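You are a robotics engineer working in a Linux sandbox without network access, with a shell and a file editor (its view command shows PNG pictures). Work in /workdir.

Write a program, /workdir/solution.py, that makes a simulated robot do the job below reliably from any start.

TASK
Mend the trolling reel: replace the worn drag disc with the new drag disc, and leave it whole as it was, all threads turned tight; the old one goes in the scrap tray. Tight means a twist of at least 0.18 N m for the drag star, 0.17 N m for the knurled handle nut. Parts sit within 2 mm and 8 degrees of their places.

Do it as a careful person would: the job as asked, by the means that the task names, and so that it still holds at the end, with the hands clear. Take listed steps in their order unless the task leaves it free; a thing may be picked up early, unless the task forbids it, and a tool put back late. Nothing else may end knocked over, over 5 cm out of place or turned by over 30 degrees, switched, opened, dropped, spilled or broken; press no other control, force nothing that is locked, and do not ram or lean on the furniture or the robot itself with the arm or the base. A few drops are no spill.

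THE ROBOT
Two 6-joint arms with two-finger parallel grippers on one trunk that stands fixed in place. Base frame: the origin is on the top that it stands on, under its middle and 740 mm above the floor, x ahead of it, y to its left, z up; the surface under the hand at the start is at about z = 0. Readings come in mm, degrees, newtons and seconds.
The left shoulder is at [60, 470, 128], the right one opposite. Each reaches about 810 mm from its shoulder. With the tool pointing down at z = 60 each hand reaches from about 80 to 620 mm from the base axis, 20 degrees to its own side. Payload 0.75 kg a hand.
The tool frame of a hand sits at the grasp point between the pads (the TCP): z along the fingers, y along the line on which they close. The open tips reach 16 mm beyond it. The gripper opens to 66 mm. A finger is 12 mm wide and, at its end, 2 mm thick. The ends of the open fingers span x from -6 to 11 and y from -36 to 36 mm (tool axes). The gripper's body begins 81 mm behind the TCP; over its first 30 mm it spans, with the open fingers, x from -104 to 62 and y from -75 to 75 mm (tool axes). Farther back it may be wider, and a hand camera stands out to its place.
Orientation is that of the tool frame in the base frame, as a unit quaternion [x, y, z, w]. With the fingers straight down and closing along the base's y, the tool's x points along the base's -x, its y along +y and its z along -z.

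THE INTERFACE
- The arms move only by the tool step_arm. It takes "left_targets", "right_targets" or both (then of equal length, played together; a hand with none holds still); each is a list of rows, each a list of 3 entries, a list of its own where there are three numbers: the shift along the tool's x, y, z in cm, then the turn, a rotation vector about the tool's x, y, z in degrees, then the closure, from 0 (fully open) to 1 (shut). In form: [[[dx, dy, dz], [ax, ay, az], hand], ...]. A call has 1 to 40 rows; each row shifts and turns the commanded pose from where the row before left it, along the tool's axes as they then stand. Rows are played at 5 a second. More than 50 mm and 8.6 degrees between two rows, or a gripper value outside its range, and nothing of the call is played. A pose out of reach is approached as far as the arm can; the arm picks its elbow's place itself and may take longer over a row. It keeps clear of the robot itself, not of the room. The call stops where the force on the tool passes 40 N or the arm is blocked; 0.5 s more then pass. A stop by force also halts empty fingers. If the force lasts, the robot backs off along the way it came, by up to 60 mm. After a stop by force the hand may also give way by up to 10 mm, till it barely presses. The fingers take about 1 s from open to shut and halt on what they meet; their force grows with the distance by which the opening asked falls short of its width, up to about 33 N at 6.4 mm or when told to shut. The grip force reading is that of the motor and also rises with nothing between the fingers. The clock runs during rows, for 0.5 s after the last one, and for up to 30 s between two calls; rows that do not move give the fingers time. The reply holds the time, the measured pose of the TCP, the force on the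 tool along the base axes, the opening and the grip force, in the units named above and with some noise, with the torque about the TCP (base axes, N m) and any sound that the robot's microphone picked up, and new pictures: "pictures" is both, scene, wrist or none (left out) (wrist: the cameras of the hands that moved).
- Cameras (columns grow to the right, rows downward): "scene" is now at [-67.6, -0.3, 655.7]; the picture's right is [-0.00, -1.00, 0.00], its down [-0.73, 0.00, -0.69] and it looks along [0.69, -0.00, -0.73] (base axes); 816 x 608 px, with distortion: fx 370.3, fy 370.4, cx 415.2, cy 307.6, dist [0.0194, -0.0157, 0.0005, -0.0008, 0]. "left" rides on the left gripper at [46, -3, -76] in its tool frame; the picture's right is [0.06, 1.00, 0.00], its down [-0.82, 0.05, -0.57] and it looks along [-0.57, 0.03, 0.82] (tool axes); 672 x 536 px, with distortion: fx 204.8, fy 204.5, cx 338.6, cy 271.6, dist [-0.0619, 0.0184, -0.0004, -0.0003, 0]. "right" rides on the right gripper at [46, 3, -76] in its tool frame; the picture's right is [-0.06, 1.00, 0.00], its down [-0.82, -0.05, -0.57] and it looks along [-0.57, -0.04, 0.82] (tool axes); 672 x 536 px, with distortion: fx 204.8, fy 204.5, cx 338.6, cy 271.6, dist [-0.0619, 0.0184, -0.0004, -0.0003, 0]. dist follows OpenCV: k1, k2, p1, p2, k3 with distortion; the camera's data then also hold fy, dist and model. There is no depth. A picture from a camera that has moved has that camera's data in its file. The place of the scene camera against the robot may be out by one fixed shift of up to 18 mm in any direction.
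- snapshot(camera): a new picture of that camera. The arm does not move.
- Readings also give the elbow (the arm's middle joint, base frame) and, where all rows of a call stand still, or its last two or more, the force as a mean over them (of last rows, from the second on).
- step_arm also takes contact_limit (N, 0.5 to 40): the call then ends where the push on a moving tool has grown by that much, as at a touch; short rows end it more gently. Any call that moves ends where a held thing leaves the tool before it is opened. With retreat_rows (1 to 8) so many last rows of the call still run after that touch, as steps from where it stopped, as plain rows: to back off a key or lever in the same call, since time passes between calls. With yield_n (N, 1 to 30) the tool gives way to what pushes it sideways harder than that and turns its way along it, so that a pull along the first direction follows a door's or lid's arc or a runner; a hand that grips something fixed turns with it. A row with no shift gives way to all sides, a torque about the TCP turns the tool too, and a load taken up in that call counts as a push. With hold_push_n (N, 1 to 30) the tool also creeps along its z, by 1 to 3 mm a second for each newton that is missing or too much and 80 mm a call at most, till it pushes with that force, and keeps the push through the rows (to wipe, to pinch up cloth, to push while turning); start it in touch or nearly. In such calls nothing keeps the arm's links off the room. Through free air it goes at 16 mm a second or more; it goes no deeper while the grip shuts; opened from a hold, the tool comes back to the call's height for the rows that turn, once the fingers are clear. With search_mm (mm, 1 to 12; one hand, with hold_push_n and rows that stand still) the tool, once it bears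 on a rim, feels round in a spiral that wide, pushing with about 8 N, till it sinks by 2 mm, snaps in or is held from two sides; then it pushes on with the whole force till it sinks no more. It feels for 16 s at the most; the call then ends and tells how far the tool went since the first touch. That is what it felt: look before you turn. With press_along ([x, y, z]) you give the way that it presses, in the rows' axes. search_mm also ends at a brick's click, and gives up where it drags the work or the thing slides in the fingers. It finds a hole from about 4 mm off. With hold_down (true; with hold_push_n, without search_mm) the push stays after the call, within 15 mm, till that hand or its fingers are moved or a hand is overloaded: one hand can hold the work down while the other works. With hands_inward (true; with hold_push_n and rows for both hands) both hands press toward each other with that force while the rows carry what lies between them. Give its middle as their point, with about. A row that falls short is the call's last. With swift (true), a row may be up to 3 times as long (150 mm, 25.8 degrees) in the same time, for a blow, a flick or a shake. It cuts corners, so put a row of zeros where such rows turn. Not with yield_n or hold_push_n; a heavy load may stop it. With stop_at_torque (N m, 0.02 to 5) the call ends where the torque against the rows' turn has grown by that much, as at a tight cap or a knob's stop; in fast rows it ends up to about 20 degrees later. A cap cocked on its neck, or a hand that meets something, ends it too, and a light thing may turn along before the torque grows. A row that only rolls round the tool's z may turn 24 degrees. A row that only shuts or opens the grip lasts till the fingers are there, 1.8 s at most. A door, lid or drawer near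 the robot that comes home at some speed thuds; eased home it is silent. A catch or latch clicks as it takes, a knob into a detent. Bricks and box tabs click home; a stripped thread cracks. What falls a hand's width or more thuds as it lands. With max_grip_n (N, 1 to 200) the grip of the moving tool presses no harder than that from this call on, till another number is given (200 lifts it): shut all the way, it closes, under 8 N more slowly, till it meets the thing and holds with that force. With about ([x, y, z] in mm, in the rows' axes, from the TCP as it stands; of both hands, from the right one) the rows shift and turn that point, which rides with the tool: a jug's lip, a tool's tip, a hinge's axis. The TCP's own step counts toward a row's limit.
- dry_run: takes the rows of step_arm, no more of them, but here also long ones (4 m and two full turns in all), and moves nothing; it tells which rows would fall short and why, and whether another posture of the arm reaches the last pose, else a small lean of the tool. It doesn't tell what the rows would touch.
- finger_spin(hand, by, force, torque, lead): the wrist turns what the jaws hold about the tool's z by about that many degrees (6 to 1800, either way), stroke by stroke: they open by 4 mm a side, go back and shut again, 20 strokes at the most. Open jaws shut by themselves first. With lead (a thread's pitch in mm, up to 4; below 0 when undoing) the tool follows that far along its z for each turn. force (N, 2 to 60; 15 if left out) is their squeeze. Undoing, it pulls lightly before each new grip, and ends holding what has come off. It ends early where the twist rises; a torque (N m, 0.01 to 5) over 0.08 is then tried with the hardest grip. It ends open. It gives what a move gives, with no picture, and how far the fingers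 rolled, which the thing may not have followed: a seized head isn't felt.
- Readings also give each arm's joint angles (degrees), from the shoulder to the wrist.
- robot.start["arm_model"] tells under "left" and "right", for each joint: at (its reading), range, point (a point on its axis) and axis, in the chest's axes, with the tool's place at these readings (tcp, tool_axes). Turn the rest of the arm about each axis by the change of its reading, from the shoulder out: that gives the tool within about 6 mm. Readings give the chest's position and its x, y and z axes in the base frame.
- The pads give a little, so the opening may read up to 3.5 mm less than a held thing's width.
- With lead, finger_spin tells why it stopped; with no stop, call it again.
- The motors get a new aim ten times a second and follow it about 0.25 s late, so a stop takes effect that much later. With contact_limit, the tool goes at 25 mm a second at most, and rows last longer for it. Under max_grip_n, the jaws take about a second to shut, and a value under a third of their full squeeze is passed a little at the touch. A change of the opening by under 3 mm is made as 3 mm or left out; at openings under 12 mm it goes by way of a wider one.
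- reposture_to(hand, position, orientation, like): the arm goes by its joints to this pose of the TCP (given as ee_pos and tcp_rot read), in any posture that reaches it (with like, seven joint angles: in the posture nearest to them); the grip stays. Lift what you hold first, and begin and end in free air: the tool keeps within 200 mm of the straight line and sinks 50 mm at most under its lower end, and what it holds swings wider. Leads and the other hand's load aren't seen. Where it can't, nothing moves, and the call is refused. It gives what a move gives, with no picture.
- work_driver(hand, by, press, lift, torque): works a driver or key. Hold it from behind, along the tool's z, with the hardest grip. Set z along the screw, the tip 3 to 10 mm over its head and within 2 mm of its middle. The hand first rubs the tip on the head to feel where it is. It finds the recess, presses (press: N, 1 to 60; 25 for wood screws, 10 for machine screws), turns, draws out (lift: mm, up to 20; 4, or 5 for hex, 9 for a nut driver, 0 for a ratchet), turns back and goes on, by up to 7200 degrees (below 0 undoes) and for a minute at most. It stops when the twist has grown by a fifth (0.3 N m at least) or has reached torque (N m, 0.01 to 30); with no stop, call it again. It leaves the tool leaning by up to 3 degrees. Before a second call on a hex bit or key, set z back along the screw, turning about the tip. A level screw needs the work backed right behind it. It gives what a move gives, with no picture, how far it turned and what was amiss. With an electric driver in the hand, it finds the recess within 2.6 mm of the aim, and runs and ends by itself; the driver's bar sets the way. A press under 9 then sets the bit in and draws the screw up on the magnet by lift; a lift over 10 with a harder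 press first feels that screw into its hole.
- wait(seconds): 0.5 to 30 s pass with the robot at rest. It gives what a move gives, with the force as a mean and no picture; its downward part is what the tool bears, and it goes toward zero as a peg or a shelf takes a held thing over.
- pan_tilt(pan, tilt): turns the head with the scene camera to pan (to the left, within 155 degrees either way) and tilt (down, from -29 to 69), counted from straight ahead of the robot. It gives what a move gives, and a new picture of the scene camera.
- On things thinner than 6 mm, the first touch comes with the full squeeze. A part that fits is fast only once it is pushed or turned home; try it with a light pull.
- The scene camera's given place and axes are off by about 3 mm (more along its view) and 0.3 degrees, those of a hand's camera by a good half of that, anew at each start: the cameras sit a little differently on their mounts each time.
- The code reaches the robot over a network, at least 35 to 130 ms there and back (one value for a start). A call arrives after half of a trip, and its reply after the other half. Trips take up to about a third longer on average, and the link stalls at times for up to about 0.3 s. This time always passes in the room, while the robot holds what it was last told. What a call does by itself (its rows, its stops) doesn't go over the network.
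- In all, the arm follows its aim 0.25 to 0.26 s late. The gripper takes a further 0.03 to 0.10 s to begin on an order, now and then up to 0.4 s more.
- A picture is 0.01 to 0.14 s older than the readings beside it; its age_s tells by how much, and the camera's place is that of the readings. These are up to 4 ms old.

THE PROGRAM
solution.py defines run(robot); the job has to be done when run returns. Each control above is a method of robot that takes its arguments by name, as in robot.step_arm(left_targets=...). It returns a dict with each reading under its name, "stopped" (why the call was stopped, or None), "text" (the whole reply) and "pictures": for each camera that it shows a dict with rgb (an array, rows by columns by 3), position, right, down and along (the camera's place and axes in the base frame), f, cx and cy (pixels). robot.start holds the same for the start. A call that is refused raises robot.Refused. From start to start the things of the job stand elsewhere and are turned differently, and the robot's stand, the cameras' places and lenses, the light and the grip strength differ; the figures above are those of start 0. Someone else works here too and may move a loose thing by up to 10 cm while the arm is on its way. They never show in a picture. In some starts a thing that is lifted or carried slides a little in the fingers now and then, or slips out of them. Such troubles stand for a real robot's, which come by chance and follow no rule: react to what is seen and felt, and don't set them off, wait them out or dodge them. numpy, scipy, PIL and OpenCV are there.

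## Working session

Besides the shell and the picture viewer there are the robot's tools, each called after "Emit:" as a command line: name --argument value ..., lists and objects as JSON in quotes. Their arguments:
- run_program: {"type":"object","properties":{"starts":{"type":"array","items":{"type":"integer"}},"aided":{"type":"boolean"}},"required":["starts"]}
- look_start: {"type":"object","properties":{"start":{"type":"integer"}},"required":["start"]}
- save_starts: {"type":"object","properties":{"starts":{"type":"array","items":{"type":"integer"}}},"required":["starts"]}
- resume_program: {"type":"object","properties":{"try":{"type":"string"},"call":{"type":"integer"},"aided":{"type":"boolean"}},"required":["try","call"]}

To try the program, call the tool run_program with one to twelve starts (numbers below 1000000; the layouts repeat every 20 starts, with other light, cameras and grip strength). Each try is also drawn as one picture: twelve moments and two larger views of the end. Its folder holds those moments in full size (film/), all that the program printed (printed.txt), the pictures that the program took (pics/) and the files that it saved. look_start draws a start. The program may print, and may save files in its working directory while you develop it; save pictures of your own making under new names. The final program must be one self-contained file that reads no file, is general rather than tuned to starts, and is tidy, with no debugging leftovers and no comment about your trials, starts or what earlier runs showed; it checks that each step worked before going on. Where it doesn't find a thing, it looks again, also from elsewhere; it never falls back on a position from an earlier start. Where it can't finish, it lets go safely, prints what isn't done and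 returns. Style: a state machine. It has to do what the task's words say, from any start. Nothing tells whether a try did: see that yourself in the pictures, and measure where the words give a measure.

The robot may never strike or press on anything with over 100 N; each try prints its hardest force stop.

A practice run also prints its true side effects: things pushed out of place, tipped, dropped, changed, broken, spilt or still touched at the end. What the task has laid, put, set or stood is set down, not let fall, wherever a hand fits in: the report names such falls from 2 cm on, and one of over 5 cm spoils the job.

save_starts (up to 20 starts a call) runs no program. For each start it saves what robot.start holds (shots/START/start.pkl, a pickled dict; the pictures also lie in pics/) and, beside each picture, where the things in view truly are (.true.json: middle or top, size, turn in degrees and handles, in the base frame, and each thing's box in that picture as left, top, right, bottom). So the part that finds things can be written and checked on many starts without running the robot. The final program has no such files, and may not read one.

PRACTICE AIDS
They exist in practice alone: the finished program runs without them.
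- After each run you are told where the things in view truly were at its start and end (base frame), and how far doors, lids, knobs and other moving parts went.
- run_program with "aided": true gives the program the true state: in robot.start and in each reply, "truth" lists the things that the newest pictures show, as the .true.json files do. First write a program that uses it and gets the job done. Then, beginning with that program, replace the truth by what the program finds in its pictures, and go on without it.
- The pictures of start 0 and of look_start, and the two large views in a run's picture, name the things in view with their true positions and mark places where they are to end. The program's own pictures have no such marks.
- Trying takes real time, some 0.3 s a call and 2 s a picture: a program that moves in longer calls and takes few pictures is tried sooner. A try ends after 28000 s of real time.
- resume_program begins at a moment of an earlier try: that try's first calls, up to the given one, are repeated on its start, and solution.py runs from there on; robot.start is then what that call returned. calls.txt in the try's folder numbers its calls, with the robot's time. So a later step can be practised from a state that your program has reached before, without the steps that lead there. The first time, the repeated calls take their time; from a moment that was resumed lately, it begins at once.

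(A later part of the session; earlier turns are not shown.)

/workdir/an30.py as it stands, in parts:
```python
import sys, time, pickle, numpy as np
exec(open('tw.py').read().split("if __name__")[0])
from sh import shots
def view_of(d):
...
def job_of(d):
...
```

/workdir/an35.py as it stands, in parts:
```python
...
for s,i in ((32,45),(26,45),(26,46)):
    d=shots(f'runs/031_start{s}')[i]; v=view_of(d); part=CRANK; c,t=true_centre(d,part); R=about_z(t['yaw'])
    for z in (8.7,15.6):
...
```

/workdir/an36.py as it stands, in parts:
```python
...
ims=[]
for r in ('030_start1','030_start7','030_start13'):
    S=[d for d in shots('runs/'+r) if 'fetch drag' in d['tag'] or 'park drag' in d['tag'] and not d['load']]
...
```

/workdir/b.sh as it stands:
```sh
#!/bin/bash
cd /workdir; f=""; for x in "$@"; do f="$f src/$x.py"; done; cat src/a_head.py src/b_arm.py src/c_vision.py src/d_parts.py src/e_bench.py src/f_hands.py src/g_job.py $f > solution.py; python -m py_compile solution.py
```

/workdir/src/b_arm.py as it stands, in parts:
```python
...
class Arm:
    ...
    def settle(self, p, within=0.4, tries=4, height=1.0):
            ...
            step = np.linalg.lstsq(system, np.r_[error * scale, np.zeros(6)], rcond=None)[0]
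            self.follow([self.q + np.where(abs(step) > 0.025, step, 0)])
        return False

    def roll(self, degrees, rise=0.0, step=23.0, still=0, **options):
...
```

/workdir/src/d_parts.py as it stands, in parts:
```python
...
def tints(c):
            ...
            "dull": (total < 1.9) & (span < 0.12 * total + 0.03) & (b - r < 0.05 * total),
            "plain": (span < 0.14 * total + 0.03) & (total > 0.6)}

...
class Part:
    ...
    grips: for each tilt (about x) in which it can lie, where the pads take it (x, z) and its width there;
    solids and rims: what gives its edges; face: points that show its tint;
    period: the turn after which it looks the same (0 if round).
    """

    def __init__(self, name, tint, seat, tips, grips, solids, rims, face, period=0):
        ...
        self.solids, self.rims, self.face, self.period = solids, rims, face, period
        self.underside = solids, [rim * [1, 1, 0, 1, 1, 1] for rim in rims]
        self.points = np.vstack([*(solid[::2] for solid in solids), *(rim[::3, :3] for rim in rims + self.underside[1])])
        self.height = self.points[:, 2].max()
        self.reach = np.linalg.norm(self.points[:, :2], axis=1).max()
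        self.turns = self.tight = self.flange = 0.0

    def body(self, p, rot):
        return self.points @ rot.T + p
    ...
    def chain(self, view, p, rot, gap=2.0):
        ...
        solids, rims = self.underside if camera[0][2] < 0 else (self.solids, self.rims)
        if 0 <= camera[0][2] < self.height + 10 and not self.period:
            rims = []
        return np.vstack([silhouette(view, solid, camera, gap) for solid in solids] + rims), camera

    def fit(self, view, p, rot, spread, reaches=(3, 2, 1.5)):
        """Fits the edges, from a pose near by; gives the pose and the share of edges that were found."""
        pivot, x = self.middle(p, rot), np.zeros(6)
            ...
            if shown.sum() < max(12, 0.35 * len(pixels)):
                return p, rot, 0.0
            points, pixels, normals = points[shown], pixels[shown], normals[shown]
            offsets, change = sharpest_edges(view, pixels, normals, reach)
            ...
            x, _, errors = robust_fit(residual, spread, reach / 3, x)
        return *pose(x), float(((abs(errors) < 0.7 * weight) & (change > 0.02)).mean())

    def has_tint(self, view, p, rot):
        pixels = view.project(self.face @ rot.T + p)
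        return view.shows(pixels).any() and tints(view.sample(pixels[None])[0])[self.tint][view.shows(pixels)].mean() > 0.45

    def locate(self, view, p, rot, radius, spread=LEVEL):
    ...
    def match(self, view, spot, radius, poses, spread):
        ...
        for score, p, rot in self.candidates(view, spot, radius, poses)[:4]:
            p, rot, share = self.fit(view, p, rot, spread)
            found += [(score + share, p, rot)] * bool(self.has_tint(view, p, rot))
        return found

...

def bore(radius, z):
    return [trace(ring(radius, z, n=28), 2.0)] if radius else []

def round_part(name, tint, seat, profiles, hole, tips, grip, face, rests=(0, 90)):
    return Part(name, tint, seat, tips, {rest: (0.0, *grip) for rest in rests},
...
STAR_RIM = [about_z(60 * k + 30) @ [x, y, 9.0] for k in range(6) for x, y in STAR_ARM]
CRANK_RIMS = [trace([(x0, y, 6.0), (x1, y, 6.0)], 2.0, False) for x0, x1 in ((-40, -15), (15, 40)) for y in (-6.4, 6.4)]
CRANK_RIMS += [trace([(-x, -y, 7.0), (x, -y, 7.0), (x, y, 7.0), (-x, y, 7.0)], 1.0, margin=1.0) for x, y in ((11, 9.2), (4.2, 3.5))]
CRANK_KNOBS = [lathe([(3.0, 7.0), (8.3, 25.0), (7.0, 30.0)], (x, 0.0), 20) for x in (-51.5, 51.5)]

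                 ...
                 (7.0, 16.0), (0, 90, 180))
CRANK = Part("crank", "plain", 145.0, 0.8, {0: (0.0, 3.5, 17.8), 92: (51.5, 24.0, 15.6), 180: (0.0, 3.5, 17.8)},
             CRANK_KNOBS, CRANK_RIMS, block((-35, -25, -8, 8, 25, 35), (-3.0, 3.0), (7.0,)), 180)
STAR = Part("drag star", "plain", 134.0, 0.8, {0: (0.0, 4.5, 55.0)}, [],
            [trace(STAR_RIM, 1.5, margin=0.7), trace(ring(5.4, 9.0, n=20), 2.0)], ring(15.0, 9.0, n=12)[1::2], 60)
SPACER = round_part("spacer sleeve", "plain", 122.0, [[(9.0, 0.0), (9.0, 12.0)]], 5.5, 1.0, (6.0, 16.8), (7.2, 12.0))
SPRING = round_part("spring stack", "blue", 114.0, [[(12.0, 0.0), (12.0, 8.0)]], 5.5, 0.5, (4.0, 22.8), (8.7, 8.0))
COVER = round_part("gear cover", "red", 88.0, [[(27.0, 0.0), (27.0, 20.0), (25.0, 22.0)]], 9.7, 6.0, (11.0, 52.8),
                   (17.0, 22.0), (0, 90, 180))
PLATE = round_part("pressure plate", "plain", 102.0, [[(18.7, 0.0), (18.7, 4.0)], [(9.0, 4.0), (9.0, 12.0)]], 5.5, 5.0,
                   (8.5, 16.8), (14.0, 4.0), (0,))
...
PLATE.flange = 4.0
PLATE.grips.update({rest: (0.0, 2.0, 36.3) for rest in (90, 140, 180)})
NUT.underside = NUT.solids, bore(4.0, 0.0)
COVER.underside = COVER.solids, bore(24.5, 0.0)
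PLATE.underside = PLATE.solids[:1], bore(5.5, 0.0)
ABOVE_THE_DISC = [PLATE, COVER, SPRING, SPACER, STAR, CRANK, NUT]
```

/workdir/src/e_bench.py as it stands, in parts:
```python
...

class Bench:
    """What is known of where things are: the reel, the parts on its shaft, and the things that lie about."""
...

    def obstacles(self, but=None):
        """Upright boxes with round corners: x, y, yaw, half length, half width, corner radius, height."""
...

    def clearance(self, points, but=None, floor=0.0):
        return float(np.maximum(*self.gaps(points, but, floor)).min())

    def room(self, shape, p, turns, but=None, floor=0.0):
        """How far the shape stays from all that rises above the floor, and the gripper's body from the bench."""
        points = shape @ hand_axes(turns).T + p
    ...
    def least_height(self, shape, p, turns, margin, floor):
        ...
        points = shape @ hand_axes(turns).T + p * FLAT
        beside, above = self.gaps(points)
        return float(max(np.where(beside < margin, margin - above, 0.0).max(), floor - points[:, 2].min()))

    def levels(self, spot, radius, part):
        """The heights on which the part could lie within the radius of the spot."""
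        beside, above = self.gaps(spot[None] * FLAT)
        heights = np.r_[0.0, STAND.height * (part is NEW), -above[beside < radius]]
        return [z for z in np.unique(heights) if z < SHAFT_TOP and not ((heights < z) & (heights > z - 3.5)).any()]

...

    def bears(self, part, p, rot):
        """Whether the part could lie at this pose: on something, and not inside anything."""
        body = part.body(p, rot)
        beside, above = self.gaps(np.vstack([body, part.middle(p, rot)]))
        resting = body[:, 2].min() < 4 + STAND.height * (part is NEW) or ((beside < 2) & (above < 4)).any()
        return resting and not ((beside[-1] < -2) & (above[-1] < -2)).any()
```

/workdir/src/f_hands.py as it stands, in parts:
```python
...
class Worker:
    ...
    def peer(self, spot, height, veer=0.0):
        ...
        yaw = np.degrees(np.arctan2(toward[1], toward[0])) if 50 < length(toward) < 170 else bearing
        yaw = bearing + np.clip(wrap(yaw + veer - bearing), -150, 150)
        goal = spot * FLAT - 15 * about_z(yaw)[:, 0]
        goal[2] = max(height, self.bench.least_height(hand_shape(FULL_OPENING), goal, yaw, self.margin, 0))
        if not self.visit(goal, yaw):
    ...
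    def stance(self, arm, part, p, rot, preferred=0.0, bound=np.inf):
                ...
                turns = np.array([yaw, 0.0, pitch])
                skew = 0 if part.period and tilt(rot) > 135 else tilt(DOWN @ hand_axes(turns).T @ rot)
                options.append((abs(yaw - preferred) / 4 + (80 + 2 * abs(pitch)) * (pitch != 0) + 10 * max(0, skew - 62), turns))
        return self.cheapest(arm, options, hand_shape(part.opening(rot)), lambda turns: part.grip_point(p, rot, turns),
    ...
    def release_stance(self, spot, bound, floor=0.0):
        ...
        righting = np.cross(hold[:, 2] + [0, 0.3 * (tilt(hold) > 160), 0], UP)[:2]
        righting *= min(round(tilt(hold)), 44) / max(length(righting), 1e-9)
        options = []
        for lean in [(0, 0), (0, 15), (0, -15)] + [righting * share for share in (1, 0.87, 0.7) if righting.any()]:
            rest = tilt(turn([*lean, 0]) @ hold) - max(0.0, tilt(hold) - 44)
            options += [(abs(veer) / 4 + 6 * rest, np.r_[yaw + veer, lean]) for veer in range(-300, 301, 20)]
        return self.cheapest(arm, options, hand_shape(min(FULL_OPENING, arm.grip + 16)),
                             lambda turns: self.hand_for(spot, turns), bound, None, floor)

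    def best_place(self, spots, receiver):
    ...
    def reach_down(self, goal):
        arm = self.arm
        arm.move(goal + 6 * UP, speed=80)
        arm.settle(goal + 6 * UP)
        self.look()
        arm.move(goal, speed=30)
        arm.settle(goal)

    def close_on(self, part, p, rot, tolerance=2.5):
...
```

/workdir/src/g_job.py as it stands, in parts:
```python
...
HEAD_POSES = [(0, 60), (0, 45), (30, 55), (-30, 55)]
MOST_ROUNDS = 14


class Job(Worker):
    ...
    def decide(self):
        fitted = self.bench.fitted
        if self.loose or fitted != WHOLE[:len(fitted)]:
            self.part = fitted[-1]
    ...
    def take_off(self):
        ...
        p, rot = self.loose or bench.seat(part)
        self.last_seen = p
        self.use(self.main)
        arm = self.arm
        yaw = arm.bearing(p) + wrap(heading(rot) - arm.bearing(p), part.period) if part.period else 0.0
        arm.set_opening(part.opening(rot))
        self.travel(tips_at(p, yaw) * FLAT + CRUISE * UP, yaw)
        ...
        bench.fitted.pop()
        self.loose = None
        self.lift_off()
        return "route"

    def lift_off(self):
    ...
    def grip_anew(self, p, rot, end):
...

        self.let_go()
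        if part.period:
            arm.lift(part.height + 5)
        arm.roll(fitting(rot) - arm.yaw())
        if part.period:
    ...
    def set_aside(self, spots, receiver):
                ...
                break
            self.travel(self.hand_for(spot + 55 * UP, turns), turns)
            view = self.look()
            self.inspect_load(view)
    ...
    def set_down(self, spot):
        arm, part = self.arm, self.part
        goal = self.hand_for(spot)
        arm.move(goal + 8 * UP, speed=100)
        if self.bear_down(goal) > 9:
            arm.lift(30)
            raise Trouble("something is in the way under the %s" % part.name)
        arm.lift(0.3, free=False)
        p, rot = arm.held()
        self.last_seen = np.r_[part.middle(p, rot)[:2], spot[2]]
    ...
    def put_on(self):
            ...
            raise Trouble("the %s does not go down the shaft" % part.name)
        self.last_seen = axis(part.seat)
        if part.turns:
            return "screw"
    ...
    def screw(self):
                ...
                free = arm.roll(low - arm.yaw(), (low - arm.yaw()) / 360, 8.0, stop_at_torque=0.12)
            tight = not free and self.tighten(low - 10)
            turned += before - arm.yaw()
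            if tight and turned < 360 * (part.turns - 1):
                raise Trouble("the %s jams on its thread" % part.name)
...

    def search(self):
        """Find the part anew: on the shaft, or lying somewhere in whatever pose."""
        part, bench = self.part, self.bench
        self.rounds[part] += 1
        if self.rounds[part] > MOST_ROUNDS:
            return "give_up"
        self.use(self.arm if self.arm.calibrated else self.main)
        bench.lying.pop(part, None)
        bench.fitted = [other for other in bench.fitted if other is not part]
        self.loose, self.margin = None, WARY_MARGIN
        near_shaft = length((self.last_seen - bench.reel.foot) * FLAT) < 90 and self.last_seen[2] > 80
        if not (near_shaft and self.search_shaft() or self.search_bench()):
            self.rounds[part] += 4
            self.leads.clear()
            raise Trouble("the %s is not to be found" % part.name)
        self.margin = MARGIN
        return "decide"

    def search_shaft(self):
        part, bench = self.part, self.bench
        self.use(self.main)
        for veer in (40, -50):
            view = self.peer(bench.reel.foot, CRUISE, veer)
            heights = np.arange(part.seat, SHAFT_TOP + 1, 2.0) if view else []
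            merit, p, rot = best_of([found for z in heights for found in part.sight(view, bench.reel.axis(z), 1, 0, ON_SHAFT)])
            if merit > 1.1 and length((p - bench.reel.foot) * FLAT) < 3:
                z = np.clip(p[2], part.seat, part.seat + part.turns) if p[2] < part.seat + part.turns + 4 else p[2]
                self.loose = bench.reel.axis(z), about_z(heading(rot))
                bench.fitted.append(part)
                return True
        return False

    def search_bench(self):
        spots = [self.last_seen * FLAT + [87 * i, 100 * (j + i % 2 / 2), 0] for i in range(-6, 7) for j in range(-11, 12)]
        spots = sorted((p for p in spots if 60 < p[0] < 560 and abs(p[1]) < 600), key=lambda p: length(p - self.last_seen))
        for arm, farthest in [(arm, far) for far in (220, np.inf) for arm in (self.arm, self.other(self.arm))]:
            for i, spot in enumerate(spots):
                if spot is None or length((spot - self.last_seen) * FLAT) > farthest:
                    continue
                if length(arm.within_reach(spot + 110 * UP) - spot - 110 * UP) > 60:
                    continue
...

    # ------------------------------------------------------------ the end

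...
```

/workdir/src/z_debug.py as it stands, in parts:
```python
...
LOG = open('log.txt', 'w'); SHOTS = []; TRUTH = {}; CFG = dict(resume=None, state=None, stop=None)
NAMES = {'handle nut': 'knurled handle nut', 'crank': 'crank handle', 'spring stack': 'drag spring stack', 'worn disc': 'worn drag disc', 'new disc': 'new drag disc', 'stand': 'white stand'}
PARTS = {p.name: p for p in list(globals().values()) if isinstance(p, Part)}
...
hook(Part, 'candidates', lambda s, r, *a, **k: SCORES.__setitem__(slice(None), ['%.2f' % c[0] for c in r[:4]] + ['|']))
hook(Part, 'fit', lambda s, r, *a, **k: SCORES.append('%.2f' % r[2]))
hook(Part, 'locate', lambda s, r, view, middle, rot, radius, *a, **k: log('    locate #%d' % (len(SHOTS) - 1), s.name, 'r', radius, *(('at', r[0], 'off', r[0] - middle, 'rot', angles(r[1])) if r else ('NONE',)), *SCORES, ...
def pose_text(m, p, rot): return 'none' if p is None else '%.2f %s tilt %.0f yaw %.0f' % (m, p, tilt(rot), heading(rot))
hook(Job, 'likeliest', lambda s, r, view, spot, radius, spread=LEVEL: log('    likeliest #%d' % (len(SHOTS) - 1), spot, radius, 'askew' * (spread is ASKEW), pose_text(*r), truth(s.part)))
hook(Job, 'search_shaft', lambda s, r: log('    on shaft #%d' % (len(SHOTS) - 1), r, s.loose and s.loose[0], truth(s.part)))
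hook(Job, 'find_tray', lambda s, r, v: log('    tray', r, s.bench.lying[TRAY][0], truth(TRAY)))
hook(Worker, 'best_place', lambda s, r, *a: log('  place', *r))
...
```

View /workdir/v/a.png

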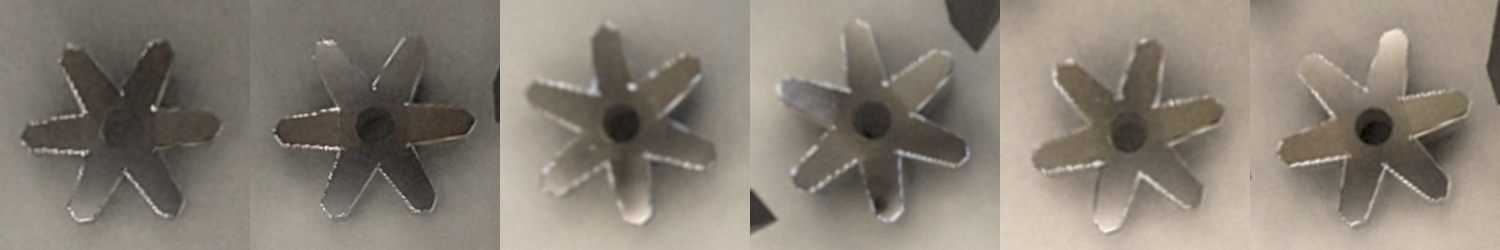

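```bash
cd /workdir; cp -r src src_v4; cat > e8.py <<'E'
from ed import *
sub('d_parts',
("""    solids and rims: what gives its edges; face: points that show its tint;
""","""    solids and rims: what gives its edges from above (underside and flank: from there); face: points that show its tint;
"""),
("""        self.underside = solids, [rim * [1, 1, 0, 1, 1, 1] for rim in rims]
""","""        self.underside, self.flank = (solids, [rim * [1, 1, 0, 1, 1, 1] for rim in rims]), []
        self.patches = [(tint, face)]
"""),
("""        if 0 <= camera[0][2] < self.height + 10 and not self.period:
            rims = []
""","""        if solids and abs(camera[0][2] - self.height / 2) < (0.8 * abs(camera[0][1]) if self.flank else self.height / 2 + 5):
            rims = [rim * ([1, np.sign(camera[0][1]), 1] * 2) for rim in self.flank]
"""),
("gives the pose and the share of edges that were found.","gives the pose, and for each point of them whether it was found."),
("                return p, rot, 0.0\n","                return p, rot, np.zeros(len(pixels) + 1, bool)\n"),
("float(((abs(errors) < 0.7 * weight) & (change > 0.02)).mean())","(abs(errors) < 0.7 * weight) & (change > 0.02)"),
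("""        pixels = view.project(self.face @ rot.T + p)
        return view.shows(pixels).any() and tints(view.sample(pixels[None])[0])[self.tint][view.shows(pixels)].mean() > 0.45
""","""        seen = []
        for tint, points in self.patches:
            pixels = view.project(points @ rot.T + p)
            seen.append(tints(view.sample(pixels[None])[0])[tint][view.shows(pixels)])
        return len(seen[0]) > 0 and all(patch.mean() > 0.45 for patch in seen if len(patch))
"""),
("""            p, rot, share = self.fit(view, p, rot, spread)
            found += [(score + share, p, rot)] * bool(self.has_tint(view, p, rot))
""","""            p, rot, edges = self.fit(view, p, rot, spread)
            found += [(score + edges.mean(), p, rot)] * self.has_tint(view, p, rot)
"""),
("""            "plain": (span""","""            "black": (total < 1.55) & (span < 0.08 * total + 0.03),
            "plain": (span"""),
("(x0, y, 6.0), (x1, y, 6.0)","(x0, y, 5.2), (x1, y, 5.2)"),
("lathe([(3.0, 7.0), (8.3, 25.0), (7.0, 30.0)], (x, 0.0), 20)","lathe([(4.0, 8.0), (6.8, 11.5), (8.4, 24.0), (5.6, 30.0)], (x, 0.0), 20)"),
("""STAR = Part("drag star", "plain", 134.0, 0.8, {0: (0.0, 4.5, 55.0)}, [],
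            [trace(STAR_RIM, 1.5, margin=0.7), trace(ring(5.4, 9.0, n=20), 2.0)], ring(15.0, 9.0, n=12)[1::2], 60)
""","""STAR = Part("drag star", "plain", 134.0, 0.8, dict.fromkeys((0, 180), (0.0, 4.5, 55.0)), [],
            [trace(STAR_RIM, 1.5, margin=0.7), *bore(5.4, 9.0)], ring(15.0, 9.0, n=12)[1::2], 60)
"""),
("PLATE.grips.update({rest: (0.0, 2.0, 36.3) for rest in (90, 140, 180)})\n","PLATE.grips.update(dict.fromkeys((90, 180), (0.0, 2.0, 36.3)))\n"),
("ABOVE_THE_DISC =","""STAR.underside = [], [STAR.rims[0] - [0, 0, 6, 0, 0, 0], *bore(10.3, 0.0), *bore(6.2, 0.0)]
CRANK.flank = [trace([(x0, 6.4, z), (x0 + 40, 6.4, z)], 2.0, False) for x0 in (-54, 14) for z in (1.6, 5.0)]
CRANK.flank += [trace([(-11.2, 9.2, 0), (11.2, 9.2, 0), (11.2, 9.2, 7), (-11.2, 9.2, 7)], 1.5, margin=1.0)]
CRANK.patches += [("black", block((x - 3, x + 3), (-3, 3), (19, 25))) for x in (-51.5, 51.5)]
ABOVE_THE_DISC ="""),
)
s=open('src/d_parts.py').read()
a=s.index('def bore('); b=s.index('def round_part')
print(s[a:b])
E
python e8.py; sed -i "s/hook(Part, 'fit', lambda s, r, \*a, \*\*k: SCORES.append('%.2f' % r\[2\]))/hook(Part, 'fit', lambda s, r, *a, **k: SCORES.append('%.2f' % r[2].mean()))/" src/z_debug.py
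cat > an32.py <<'E'
exec(open('an30.py').read())
def entries(j, v, spot, radius, spread=LEVEL):
    part,bench=j.part,j.bench
    return [e for level in bench.levels(spot, radius + part.reach, part) for rest in part.grips for e in part.sight(v, spot*FLAT+level*UP, radius, rest, spread) if bench.bears(part,e[1],e[2])]
def report(tag,j,v,c,tl):
    part=j.part; E=entries(j,v,c,15); out=[]
    for rest in part.grips:
        b=best_of([e for e in E if length((part.middle(e[1],e[2])-c)*FLAT)<6 and abs(tilt(e[2])-rest)<20])
        if b[1] is not None: f=part.fit(v,b[1],b[2],LEVEL)[2]; out.append('%3d: %.2f ev %3.0f/%3d'%(rest,b[0],(f-.45).sum(),len(f)))
    print('%-26s'%tag,'tilt %3d |'%tl,' | '.join(out))
for s in (20,26,32):
    for i,d in enumerate(shots(f'runs/031_start{s}')):
        if d.get('kind') in (1,2) and d['part'] in ('pressure plate','crank','drag star','gear cover','handle nut'):
            v=view_of(d); j=job_of(d); j.bench.fitted=[]; c,t=true_centre(d,j.part); report(f"{s} {i} {d['part']}",j,v,c,t['tilt'])
for r in ('030_start1','030_start7','030_start13'):
    seen=set()
    for i,d in enumerate(shots('runs/'+r)):
        if 'fetch' in d['tag'] and d['part'] in ('pressure plate','crank','drag star','gear cover','handle nut') and d['part'] not in seen:
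            seen.add(d['part']); v=view_of(d); j=job_of(d); c=j.part.middle(*j.bench.lying.pop(j.part)); report(f"{r[4:]} {i} {d['part']}",j,v,c,0)
E
python an32.py | grep -v likeliest | sort -k3,3 -s
```

```text
def bore(radius, z):
    return [trace(ring(radius, z, n=28), 2.0)] if radius else []



20 45 crank                tilt   0 |   0: 1.22 ev  56/197 |  92: 0.74 ev  -9/190
20 46 crank                tilt   0 |   0: 1.02 ev  29/210
26 45 crank                tilt  92 |   0: 0.68 ev  -2/198 |  92: 1.14 ev  50/194
26 46 crank                tilt  92 |  92: 1.07 ev  12/218
32 45 crank                tilt  92 |  92: 1.35 ev  43/219
32 46 crank                tilt  92 |  92: 1.24 ev  13/145 | 180: 0.69 ev -11/186
start1 101 crank           tilt   0 |   0: 1.66 ev  88/230 | 180: 0.87 ev   6/222
start7 86 crank            tilt   0 |   0: 1.59 ev  90/230 | 180: 0.71 ev -17/218
start13 86 crank           tilt   0 |   0: 1.57 ev  81/228 | 180: 0.82 ev   7/216
20 42 drag star            tilt   0 |   0: 1.53 ev  62/172 | 180: 1.18 ev  32/200
20 43 drag star            tilt   0 |   0: 1.70 ev  60/172
26 42 drag star            tilt 164 |   0: 1.37 ev  35/172 | 180: 1.20 ev  29/200
26 43 drag star            tilt 164 |   0: 1.22 ev  39/172 | 180: 1.02 ev  29/200
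32 42 drag star            tilt 180 |   0: 1.21 ev  43/172 | 180: 1.14 ev  51/200
32 43 drag star            tilt 180 |   0: 1.17 ev  41/172 | 180: 1.11 ev  56/200
start1 93 drag star        tilt   0 |   0: 1.20 ev  50/172 | 180: 1.16 ev  49/200
start7 78 drag star        tilt   0 |   0: 1.27 ev  37/172 | 180: 1.04 ev  41/200
start13 78 drag star       tilt   0 |   0: 1.22 ev  56/172 | 180: 1.09 ev  50/200
20 33 gear cover           tilt 180 |   0: 1.41 ev  26/112 |  90: 0.73 ev -18/103 | 180: 1.45 ev  30/168
20 34 gear cover           tilt 180 |   0: 1.42 ev  23/112 | 180: 1.38 ev  12/168
26 33 gear cover           tilt   7 |   0: 1.54 ev  42/160 | 180: 1.08 ev  -1/212
26 34 gear cover           tilt   7 |   0: 1.40 ev  29/156 | 180: 1.13 ev  27/216
32 33 gear cover           tilt   0 |   0: 1.25 ev  27/118 | 180: 1.23 ev  40/179
32 34 gear cover           tilt   0 |   0: 1.34 ev  23/119 | 180: 1.35 ev  45/175
start1 78 gear cover       tilt   0 |   0: 1.84 ev  66/153 | 180: 1.58 ev  55/209
start7 63 gear cover       tilt   0 |   0: 1.75 ev  64/156 |  90: 0.74 ev -12/146 | 180: 1.43 ev  38/211
start13 63 gear cover      tilt   0 |   0: 1.86 ev  71/154 | 180: 1.59 ev  54/210
20 48 handle nut           tilt  90 |   0: 1.17 ev   4/ 42 |  90: 1.42 ev  15/ 52 | 180: 0.98 ev   7/ 70
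20 49 handle nut           tilt  90 |   0: 1.17 ev   2/ 42 |  90: 1.49 ev  17/ 52 | 180: 0.93 ev   2/ 70
32 48 handle nut           tilt   0 |   0: 1.69 ev  19/ 44 |  90: 1.35 ev  13/ 56 | 180: 1.10 ev  17/ 72
32 49 handle nut           tilt   0 |   0: 1.58 ev  10/ 44 |  90: 1.18 ev   2/ 56 | 180: 0.99 ev   8/ 72
start1 106 handle nut      tilt   0 |   0: 1.90 ev  24/ 44 |  90: 1.45 ev  17/ 58 | 180: 1.09 ev  16/ 72
start7 91 handle nut       tilt   0 |   0: 1.89 ev  24/ 44 |  90: 1.23 ev   7/ 59 | 180: 1.14 ev  20/ 72
start13 92 handle nut      tilt   0 |   0: 1.87 ev  23/ 44 |  90: 1.36 ev  13/ 58 | 180: 1.07 ev  12/ 72
20 30 pressure plate       tilt  17 |   0: 1.21 ev  19/136 | 180: 1.49 ev  32/110
20 31 pressure plate       tilt  17 |   0: 1.37 ev  22/139 | 180: 1.79 ev  45/110
26 30 pressure plate       tilt 180 | 180: 1.52 ev  28/110
26 31 pressure plate       tilt 180 | 
32 30 pressure plate       tilt   0 | 
32 31 pressure plate       tilt   0 |   0: 0.85 ev -17/152 |  90: 0.91 ev   2/134 | 180: 0.96 ev  -5/110
start1 73 pressure plate   tilt   0 |   0: 1.63 ev  72/154 | 180: 1.25 ev  34/110
start7 58 pressure plate   tilt   0 |   0: 1.12 ev  21/154 |  90: 0.59 ev -13/ 96 | 180: 0.85 ev  -3/110
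start13 58 pressure plate  tilt   0 |   0: 1.33 ev  50/152 |  90: 0.53 ev -18/ 96 | 180: 1.16 ev  22/110
```

```bash
cd /workdir; cat > an37.py <<'E'
exec(open('an30.py').read())
def radial(v,p,z):
    gap=.5; ax=np.arange(-16,16.1,gap); g=np.stack([*np.meshgrid(ax,ax)],-1)
    f=edge_field(v.sample(v.project(np.dstack([g+p[:2],np.full(g.shape[:2],z)]))))
    a=2*np.arctan2(g[...,1],g[...,0]); r=np.hypot(g[...,0],g[...,1]); s=f[...,0]*np.cos(a)+f[...,1]*np.sin(a)
    return ' '.join('%5.2f'%s[abs(r-k)<.5].mean() for k in range(4,14))
def report(tag,j,v,c,tl):
    m,p,rot=best_of(STAR.sight(v,c*FLAT+(c[2]-4.5)*UP,10,0))
    if p is not None: print('%-20s'%tag,'%3d'%tl,'%.2f'%m,radial(v,p,p[2]+9))
for s in (20,26,32):
    for i,d in enumerate(shots(f'runs/031_start{s}')):
        if d.get('kind') in (0,1,2) and d['part'] =='drag star':
            v=view_of(d); j=job_of(d); c,t=true_centre(d,j.part); report(f"{s} {i}",j,v,c,t['tilt'])
for r in ('030_start1','030_start7','030_start13'):
    for i,d in enumerate(shots('runs/'+r)):
        if 'fetch' in d['tag'] and d['part']=='drag star':
            v=view_of(d); j=job_of(d); c=j.part.middle(*j.bench.lying.pop(j.part)); report(f"{r[4:]} {i}",j,v,c,0)
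from sh import show
show('runs/031_start26',[29,30,31],(186,100,486,340),1.6,3)
E
python an37.py
```

```text
20 41                  0 1.12  0.88  0.93  0.60 -0.21 -0.20 -0.13 -0.07 -0.06 -0.06 -0.12
20 42                  0 1.54  0.71  0.88  0.65  0.08 -0.18 -0.13 -0.14 -0.14 -0.15 -0.14
20 43                  0 1.70  0.49  0.60  0.57  0.28  0.24  0.19  0.13  0.08 -0.00 -0.13
26 41                164 1.06  0.15  0.50  0.35  0.19  0.05 -0.14 -0.13 -0.19 -0.24 -0.25
26 42                164 1.38  0.42  0.83  0.65  0.24  0.02 -0.13 -0.03  0.07  0.01 -0.06
26 43                164 1.20  0.56  0.72  0.59  0.34  0.14  0.13  0.24  0.17  0.06 -0.03
32 41                180 1.34  0.38  0.69  0.63  0.21  0.29  0.24  0.17  0.31  0.05 -0.13
32 42                180 1.20  0.26  0.46  0.60  0.50  0.45  0.45  0.38  0.34  0.15 -0.10
32 43                180 1.16  0.42  0.45  0.53  0.52  0.32  0.38  0.35  0.45  0.17 -0.07
start1 93              0 1.20 -0.01  0.24  0.25  0.04  0.01  0.07  0.09 -0.10 -0.11 -0.07
start1 94              0 1.24  0.19  0.54  0.48  0.03  0.03  0.06  0.20 -0.08 -0.06 -0.01
start7 78              0 1.27  0.52  0.83  0.67  0.14  0.00  0.17  0.13 -0.11 -0.15 -0.17
start7 79              0 1.21  0.24  0.79  0.61  0.10  0.06  0.16  0.22 -0.04 -0.13 -0.12
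start13 78             0 1.22  0.27  0.56  0.53  0.09  0.01  0.08  0.13  0.00 -0.14 -0.16
start13 79             0 1.32  0.32  0.91  0.81  0.09  0.04  0.06  0.13 -0.05 -0.13 -0.07
```

View /workdir/v/a.png

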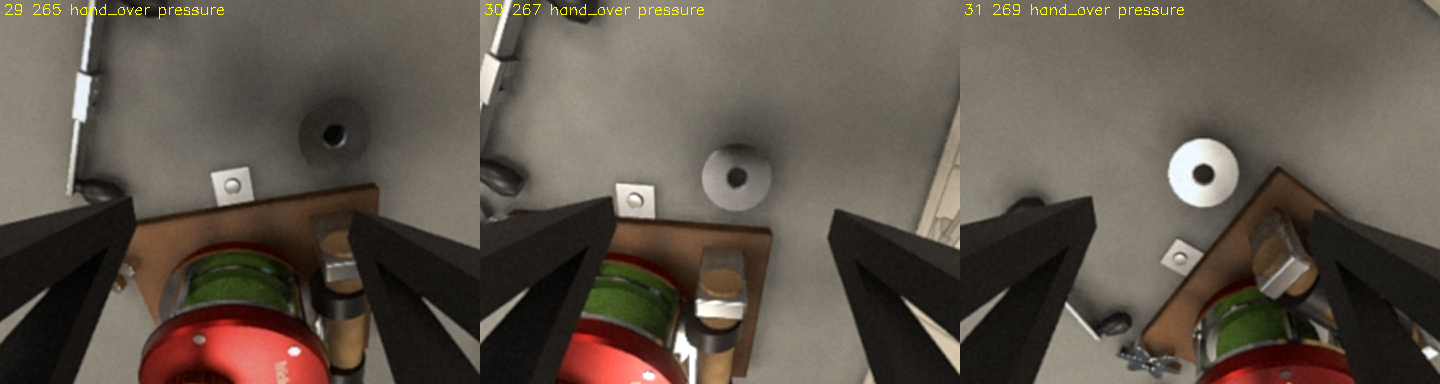

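```bash
cd /workdir; cat > an38.py <<'E'
exec(open('an30.py').read())
d=shots('runs/031_start26')[31]; v=view_of(d); j=job_of(d); j.bench.fitted=[]; c,t=true_centre(d,PLATE); print(c, j.bench.levels(c,34,PLATE))
for rest in (0,180):
  for e in PLATE.sight(v,c*FLAT,15,rest): print(rest,pose_text(*e),j.bench.bears(PLATE,e[1],e[2]))
print(v.sample(v.project(c+[[10,0,6]])[None]))
E
python an38.py
```

```text
[370.4 248.    6. ] [np.float64(0.0), np.float64(10.0)]
0 0.89 [372.8 249.2   8.3] tilt 0 yaw -1 False
180 1.92 [374.1 249.5  16.1] tilt 180 yaw -1 False
[[[1.7 1.8 1.9]]]
```

```bash
cd /workdir; cat > e9.py <<'E'
from ed import *
sub('d_parts',
("{0: (0.0, 3.5, 17.8), 92: (51.5, 24.0, 15.6), 180: (0.0, 3.5, 17.8)}","{0: (0.0, 3.5, 17.8), 92: (51.5, 24.0, 15.6)}"),
("COVER.underside = COVER.solids, bore(24.5, 0.0)","COVER.underside = COVER.solids, bore(9.7, 20.0)"),
("*bore(10.3, 0.0), *bore(6.2, 0.0)]","trace(ring(11.0, 0.0, n=72), 1.0), *bore(6.2, 0.0)]"),
("        self.turns = self.tight = self.flange = 0.0\n","        self.turns = self.tight = self.flange = 0.0\n        self.flat = self.height < 0.65 * self.reach and name != \"crank\"\n"),
)
sub('b_arm',
("""            self.follow([self.q + np.where(abs(step) > 0.025, step, 0)])
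        return False
""","""            if not self.follow([self.q + np.where(abs(step) > 0.025, step, 0)]):
                break
        return False
"""))
between('e_bench','    def obstacles(','    def clearance(','''    def supports(self, but=None):
        """What a part could lie on, as upright boxes: x, y, yaw, half length, half width, corner radius, height."""
        boxes = [(36.5, 0, 85, 70.5, 0, 10), (36.5, 0, 12, 92, 0, 10), (*CAGE, 0, 0, 54, 88), (0, 0, 0, 0, 22, WORN.seat)]
        rows = [(*self.reel.place([x, y, 0])[:2], self.reel.yaw, *size) for x, y, *size in boxes]
        for part, (p, rot) in [*((part, self.seat(part)) for part in self.fitted), *self.lying.items()]:
            if part is TRAY:
                rows += [(*p[:2], heading(rot), 46, 46, 9, TRAY_FLOOR)]
            elif part is not but:
                size = (51, 0, 10 + 6 * abs(rot[2, 1])) if part is CRANK else (0, 0, part.reach)
                rows += [(*part.middle(p, rot)[:2], heading(rot), *size, part.body(p, rot)[:, 2].max())]
        return np.array(rows)

    def obstacles(self, but=None):
        rows = [(*self.reel.place([88, 0, 0])[:2], self.reel.yaw, 20, 64, 0, 66), (*self.reel.foot[:2], 0, 0, 0, 6, SHAFT_TOP)]
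        if TRAY in self.lying:
            p, rot = self.lying[TRAY]
            rows += [(*(p + rot @ about_z(k)[:, 1] * 51)[:2], heading(rot) + k, 50, 0, 4, 22) for k in range(0, 360, 90)]
        if self.leaflet:
            p, rot = self.leaflet
            rows += [(*(p + rot[:, 0] * (92 + 0.45 * z))[:2], heading(rot), 100, 220, 0, z + 30) for z in range(0, 250, 30)]
        rows += [(*foot[:2], 0, 0, 0, *size) for foot in self.feet for size in ((105, 40), (72, 190))]
        return np.vstack([self.supports(but), rows, (0, 0, 0, 0, 0, 65, 700)])

''')
between('e_bench','    def clearance(','    def room(','''    def clearance(self, points, but=None, floor=0.0):
        boxes = self.obstacles(but)
        return float(np.maximum(*gaps(points, boxes[boxes[:, 6] > floor])).min())

''')
sub('e_bench',("        beside, above = self.gaps(points)\n","        beside, above = gaps(points, self.obstacles())\n"),
("        beside, above = self.gaps(spot[None] * FLAT)\n","        beside, above = gaps(spot[None] * FLAT, self.supports())\n"),
("for z in np.unique(heights) if z < SHAFT_TOP and not","for z in np.unique(heights) if not"),
("class Bench:",'''def gaps(points, boxes):
    """For each point and each box: how far the point is beside the box, and how far above it."""
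    dx, dy = points[:, :1] - boxes[:, 0], points[:, 1:2] - boxes[:, 1]
    c, s = np.cos(np.radians(boxes[:, 2])), np.sin(np.radians(boxes[:, 2]))
    along, across = abs(c * dx + s * dy) - boxes[:, 3], abs(c * dy - s * dx) - boxes[:, 4]
    return np.hypot(np.maximum(along, 0), np.maximum(across, 0)) - boxes[:, 5], points[:, 2:] - boxes[:, 6]


class Bench:'''))
between('e_bench','    def bears(',None,'''    def bears(self, part, p, rot):
        """Whether the part could lie at this pose: on something, and not inside the reel or another part."""
        body = part.body(p, rot)
        beside, above = gaps(np.vstack([body, part.middle(p, rot)]), self.supports())
        resting = body[:, 2].min() < 7 + STAND.height * (part is NEW) or ((beside < 2) & (above < 7)).any()
        in_a_foot = min(length((p - foot) * FLAT) for foot in self.feet) < 90
        return resting and not in_a_foot and not ((beside[-1] < -2) & (above[-1] < -3)).any()


''')
sub('f_hands',
("""        yaw = bearing + np.clip(wrap(yaw + veer - bearing), -150, 150)
        goal = spot * FLAT - 15 * about_z(yaw)[:, 0]
        goal[2] = max(height,""","""        beyond = spot - arm.within_reach(spot * FLAT + height * UP, stretch=0.97)
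        if length(beyond * FLAT) > 18:
            yaw, veer = np.degrees(np.arctan2(beyond[1], beyond[0])), veer / 3
        yaw = bearing + np.clip(wrap(yaw + veer - bearing), -150, 150)
        goal = (spot - beyond) * FLAT - 15 * about_z(yaw)[:, 0]
        goal[2] = max(height,"""),
("""                skew = 0 if part.period and tilt(rot) > 135 else tilt(DOWN @ hand_axes(turns).T @ rot)
""","""                skew = tilt(DOWN @ hand_axes(turns).T @ rot)
"""),
("""        righting *= min(round(tilt(hold)), 44) / max(length(righting), 1e-9)
""","""        most = 72 if arm.load.flat and tilt(hold) > 100 else 44
        righting *= min(round(tilt(hold)), most) / max(length(righting), 1e-9)
"""),
("max(0.0, tilt(hold) - 44)","max(0.0, tilt(hold) - most)"),
("""                             lambda turns: self.hand_for(spot, turns), bound, None, floor)
""","""                             lambda turns: self.release_point(spot, turns), bound, None, floor)

    def release_point(self, spot, turns):
        \"\"\"Where the TCP lets the part go: so that it stands on the spot, unless a steep hand has to stay higher.\"\"\"
        goal = self.hand_for(spot, turns)
        lowest = (GRIPPER_BODY @ hand_axes(turns)[2]).min() + goal[2]
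        return goal + (10 - lowest) * UP if lowest < 0 else goal
"""),
("""        arm.move(goal + 6 * UP, speed=80)
        arm.settle(goal + 6 * UP)
        self.look()
        arm.move(goal, speed=30)
        arm.settle(goal)
""","""        for height, speed in ((6, 80), (0, 30)):
            if not arm.move(goal + height * UP, speed=speed):
                raise Trouble("something is in the fingers' way")
            arm.settle(goal + height * UP)
            if height:
                self.look()
"""))
sub('g_job',
("MOST_ROUNDS = 14\n","MOST_ROUNDS = 20\nSURE, LIKELY = 1.3, 0.95\n"),
("        self.loose = None\n        self.lift_off()\n","        self.loose = None\n        self.leads.clear()\n        self.lift_off()\n"),
("        if self.loose or fitted != WHOLE[:len(fitted)]:","        if fitted != WHOLE[:len(fitted)]:"),
("""        self.let_go()
        if part.period:
            arm.lift(part.height + 5)
""","""        self.last_seen = p
        self.let_go()
        if part.period:
            arm.lift(part.height + 5)
"""),
("            self.travel(self.hand_for(spot + 55 * UP, turns), turns)\n","            self.travel(self.hand_for(spot + 55 * UP, turns), turns)\n"),
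("""        goal = self.hand_for(spot)
        arm.move(goal + 8 * UP, speed=100)
        if self.bear_down(goal) > 9:
            arm.lift(30)
            raise Trouble("something is in the way under the %s" % part.name)
        arm.lift(0.3, free=False)
""","""        goal = self.release_point(spot, arm.aim)
        arm.move(goal + 8 * UP, speed=100)
        if goal[2] > self.hand_for(spot)[2]:
            arm.move(goal, speed=20, free=False, contact_limit=16)
        elif self.bear_down(goal) > 9:
            arm.lift(30)
            raise Trouble("something is in the way under the %s" % part.name)
        arm.lift(0.3, free=False)
"""),
("        self.last_seen = axis(part.seat)\n","        self.last_seen = axis(part.seat + part.turns)\n"),
("""            tight = not free and self.tighten(low - 10)
            turned += before - arm.yaw()
""","""            tight = not free and self.tighten(low - 10)
            turned += before - arm.yaw()
"""),
)
between('g_job','    def search(self):','    # ------------------------------------------------------------ the end','''    def search(self):
        """Find the part anew, on the shaft or lying somewhere; the next grip has to prove that it is there."""
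        part, bench = self.part, self.bench
        self.rounds[part] += 1
        if self.rounds[part] > MOST_ROUNDS:
            return "give_up"
        self.use(self.arm if self.arm.calibrated else self.main)
        bench.lying.pop(part, None)
        bench.fitted = [other for other in bench.fitted if other is not part]
        self.margin = WARY_MARGIN
        self.loose = self.search_shaft()
        found = self.loose or self.search_bench()
        if found is None:
            self.rounds[part] += 6
            self.leads.clear()
            raise Trouble("the %s is not to be found" % part.name)
        self.margin = MARGIN
        self.leads.append(found)
        if self.loose:
            bench.fitted.append(part)
            return "take_off"
        bench.lay(part, *found)
        if part is WORN and bench.in_tray(WORN):
            return "decide"
        return "decide" if tilt(found[1]) < 1 and length(found[0] - self.last_seen) < 15 else "fetch"

    def search_shaft(self):
        """The part's pose on the shaft, if it is seen there or was last there, and grips have not disproved it."""
        part, axis = self.part, self.bench.reel.axis
        off_axis = length((self.last_seen - axis(0)) * FLAT)
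        tries = sum(length((p - axis(0)) * FLAT) < 1e-6 for p, _ in self.leads)
        if off_axis > 90 or self.last_seen[2] < 80 or tries > 2:
            return None
        self.use(self.main)
        view = self.peer(axis(0), CRUISE, 40 - 45 * tries)
        heights = np.arange(part.seat, SHAFT_TOP + 1, 2.0) if view else []
        merit, p, rot = best_of([found for z in heights for found in part.sight(view, axis(z), 1, 0, ON_SHAFT)])
        rested = np.clip(self.last_seen[2], part.seat, part.seat + part.turns)
        if merit > 1.15:
            return axis(p[2] if tries == 1 else rested), about_z(heading(rot))
        return (axis(rested), self.bench.seat(part)[1]) if off_axis < 12 and not tries else None

    def search_bench(self):
        """The part's pose by the first sure sighting, or else by the best one; near its last place first."""
        spots = [self.last_seen * FLAT + [87 * i, 100 * (j + i % 2 / 2), 0] for i in range(-6, 7) for j in range(-11, 12)]
        spots = sorted((p for p in spots if 60 < p[0] < 560 and abs(p[1]) < 600), key=lambda p: length(p - self.last_seen))
        examined, best = [], best_of([])
        for near in (True, False):
            for spot, view in self.sweep([p for p in spots if (length((p - self.last_seen) * FLAT) < 220) == near]):
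                for merit, p, rot in sorted(self.likenesses(view, spot, 70), key=lambda entry: -entry[0])[:4]:
                    middle = self.part.middle(p, rot)
                    if merit > LIKELY and all(length(middle - other) > 15 for other in examined):
                        examined.append(middle)
                        best = best_of([best, self.examine(middle)])
                        if best[0] > SURE:
                            return best[1:]
            if best[0] > LIKELY:
                return best[1:]
        return None

    def sweep(self, spots):
        """Pictures of the spots, by the working arm as far as it gets and then by the other."""
        for arm in (self.arm, self.other(self.arm)):
            left_out = []
            for spot in spots:
                view = None
                if length(arm.within_reach(spot + 110 * UP) - spot - 110 * UP) < 60:
                    self.use(arm)
                    view = self.peer(spot, 105)
                if view:
                    yield spot, view
                else:
                    left_out.append(spot)
            spots = left_out

    def likenesses(self, view, spot, radius, spread=LEVEL):
        """Merit and pose of what looks like the part, in any way that it could lie near the spot."""
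        part, bench = self.part, self.bench

        def disproved(p, rot):
            return sum(length(part.middle(p, rot) - part.middle(*lead)) < 10 and abs(tilt(rot) - tilt(lead[1])) < 45
                       for lead in self.leads) > 1

        return [(merit - 0.3 * (part.flat and rest == 90), p, rot)
                for level in bench.levels(spot, radius + part.reach, part) for rest in part.grips
                for merit, p, rot in part.sight(view, spot * FLAT + level * UP, radius, rest, spread)
                if bench.bears(part, p, rot) and not disproved(p, rot)]

    def examine(self, middle):
        """Look closely, from other sides, at what seems to be the part; gives the best merit and pose."""
        part, bench, found = self.part, self.bench, []
        for veer in (35, -40):
            view = self.peer(middle, middle[2] + 60, veer)
            if view is None:
                continue
            found += [(merit, *bench.settled(part, p, rot)) for merit, p, rot in self.likenesses(view, middle, 20)]
            if len(bench.levels(middle, part.reach + 10, part)) > 1:
                found += [(merit - 0.15, p, rot) for merit, p, rot in self.likenesses(view, middle, 20, ASKEW)]
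            if part is WORN:
                self.find_tray(view)
        return best_of(found)

''')
sub('z_debug',("""hook(Job, 'likeliest', lambda s, r, view, spot, radius, spread=LEVEL: log('    likeliest #%d' % (len(SHOTS) - 1), spot, radius, 'askew' * (spread is ASKEW), pose_text(*r), truth(s.part)))
hook(Job, 'search_shaft', lambda s, r: log('    on shaft #%d' % (len(SHOTS) - 1), r, s.loose and s.loose[0], truth(s.part)))
""","""hook(Job, 'likenesses', lambda s, r, view, spot, radius, spread=LEVEL: log('    likeliest #%d' % (len(SHOTS) - 1), spot, radius, 'askew' * (spread is ASKEW), pose_text(*best_of(r)), truth(s.part)))
hook(Job, 'search_shaft', lambda s, r: log('    on shaft #%d' % (len(SHOTS) - 1), r and r[0], *SCORES, truth(s.part)))
hook(Job, 'search_bench', lambda s, r: log('  FOUND', r and pose_text(0, *r), truth(s.part)))
"""))
E
python e9.py && ./b.sh z_debug && sed -i 's/f=part.fit(v,b\[1\],b\[2\],LEVEL)\[2\]; out.append(.*$/out.append("%3d: %.2f"%(rest,b[0]))/' an32.py && python an32.py | grep -v 'likeliest\|nut\|crank' | sort -k3,3 -s; python an33.py 030_start1 030_start7 030_start13 031_start20 | grep 'present crank'
```

```text
20 42 drag star            tilt   0 |   0: 1.53 | 180: 0.91
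20 43 drag star            tilt   0 |   0: 1.70 | 180: 1.13
26 42 drag star            tilt 164 |   0: 1.37 | 180: 0.99
26 43 drag star            tilt 164 |   0: 1.22 | 180: 1.00
32 42 drag star            tilt 180 |   0: 1.21 | 180: 1.05
32 43 drag star            tilt 180 |   0: 1.17 | 180: 1.15
start1 93 drag star        tilt   0 |   0: 1.20 | 180: 0.95
start7 78 drag star        tilt   0 |   0: 1.27 | 180: 0.83
start13 78 drag star       tilt   0 |   0: 1.22 | 180: 0.92
20 33 gear cover           tilt 180 |   0: 1.41 |  90: 0.73 | 180: 1.79
20 34 gear cover           tilt 180 |   0: 1.42 |  90: 0.69 | 180: 1.76
26 33 gear cover           tilt   7 |   0: 1.54 | 180: 1.30
26 34 gear cover           tilt   7 |   0: 1.40 |  90: 0.76 | 180: 1.28
32 33 gear cover           tilt   0 |   0: 1.25 | 180: 0.94
32 34 gear cover           tilt   0 |   0: 1.34 | 180: 1.02
start1 78 gear cover       tilt   0 |   0: 1.84 | 180: 1.53
start7 63 gear cover       tilt   0 |   0: 1.75 |  90: 0.74 | 180: 1.47
start13 63 gear cover      tilt   0 |   0: 1.86 | 180: 1.54
20 30 pressure plate       tilt  17 |   0: 1.21 | 180: 1.49
20 31 pressure plate       tilt  17 |   0: 1.37 | 180: 1.79
26 30 pressure plate       tilt 180 |   0: 0.72 | 180: 1.52
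26 31 pressure plate       tilt 180 | 180: 1.92
32 30 pressure plate       tilt   0 | 
32 31 pressure plate       tilt   0 |   0: 0.85 |  90: 0.91 | 180: 0.96
start1 73 pressure plate   tilt   0 |   0: 1.63 | 180: 1.25
start7 58 pressure plate   tilt   0 |   0: 1.12 |  90: 0.59 | 180: 0.85
start13 58 pressure plate  tilt   0 |   0: 1.33 |  90: 0.53 | 180: 1.16
030_start1 11 present crank    1.40 [ 1.1 -0.3 -0.2]       | absent handle n 0.00                       
030_start7 11 present crank    1.30 [ 0.2 -0.4  0.3]       | absent handle n 0.00                       
030_start13 11 present crank    1.44 [ 1.1 -0.3  0. ]       | absent handle n 0.00                       
031_start20 9 present crank    1.22 [ 0.9 -0.5  0. ]       | absent handle n 0.00                       
```

```bash
cd /workdir; cat > e10.py <<'E'
from ed import *
sub('d_parts',
("        self.flat = self.height < 0.65 * self.reach and name != \"crank\"\n",""),
("        self.patches = [(tint, face)]\n","        self.patches, self.odds = [(tint, face)], {}\n"),
("ABOVE_THE_DISC =","""STAR.odds, CRANK.odds = {0: 0.1, 180: 0.29}, {0: 0.05, 92: 0.15}
PLATE.odds = WORN.odds = NEW.odds = {90: -0.3}
ABOVE_THE_DISC ="""),
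("    period: the turn after which it looks the same (0 if round).\n","    period: the turn after which it looks the same (0 if round); odds: what a tilt adds to a likeness in a search.\n"))
sub('f_hands',("arm.load.flat and","arm.load in (PLATE, STAR) and"))
sub('g_job',("merit - 0.3 * (part.flat and rest == 90)","merit + part.odds.get(rest, 0.0)"))
E
python e10.py; cat > src/x15.py <<'E'
# throw-away: let parts fall on their way without telling the program
RNG = np.random.default_rng(int(time.time() * 1000) % 2 ** 31)
DROP = dict(chance=0.25, budget=None, load=None, done={}, only=None)
_follow = Arm.follow
def follow(self, path, *a, **k):
    if self.load is not DROP['load']:
        DROP['load'] = self.load
        ok = self.load and DROP['done'].get(self.load, 0) < 1 and (DROP['only'] is None or self.load.name in DROP['only'])
        DROP['budget'] = RNG.integers(1, 22) if ok and RNG.random() < DROP['chance'] else None
    if self.load and DROP['budget'] is not None and len(path) > 2 and STATE not in ('screw',):
        if DROP['budget'] <= len(path):
            _follow(self, path[:DROP['budget']], still=0); part = self.load
            log('  DROP', part.name, 'at', self.held()[0] - JOB.bench.reel.foot); DROP['done'][part] = 1; DROP['budget'] = None
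            self.robot.step_arm(**{self.side + '_targets': [[[0, 0, 0], [0, 0, 0], max(0, 1 - (self.grip + 8) / 66)]] * 3})
            self.play([], still=5)
            return False
        DROP['budget'] -= len(path)
    return _follow(self, path, *a, **k)
Arm.follow = follow
E
./b.sh z_debug x15; cat > sl.sh <<'E'
#!/bin/bash
# short log: states, drops, finds, troubles
grep -h '^== \|DROP\|FOUND\|RAISED\|on shaft\|TEXT\|MOVED\|END\|Error' /workdir/runs/$1/log.txt | grep -v "heard: snap\|the torque" | awk '/^== (take_off|park|fetch|pick_up|put_on|withdraw|screw|press_home|hand_over|scrap|recover)/{s=s" "$2":"$3; next} {if(s!="")print "  .."s; s=""; print}' | cut -c1-${2:-170}
E
chmod +x sl.sh
```

```text
(no output)
```

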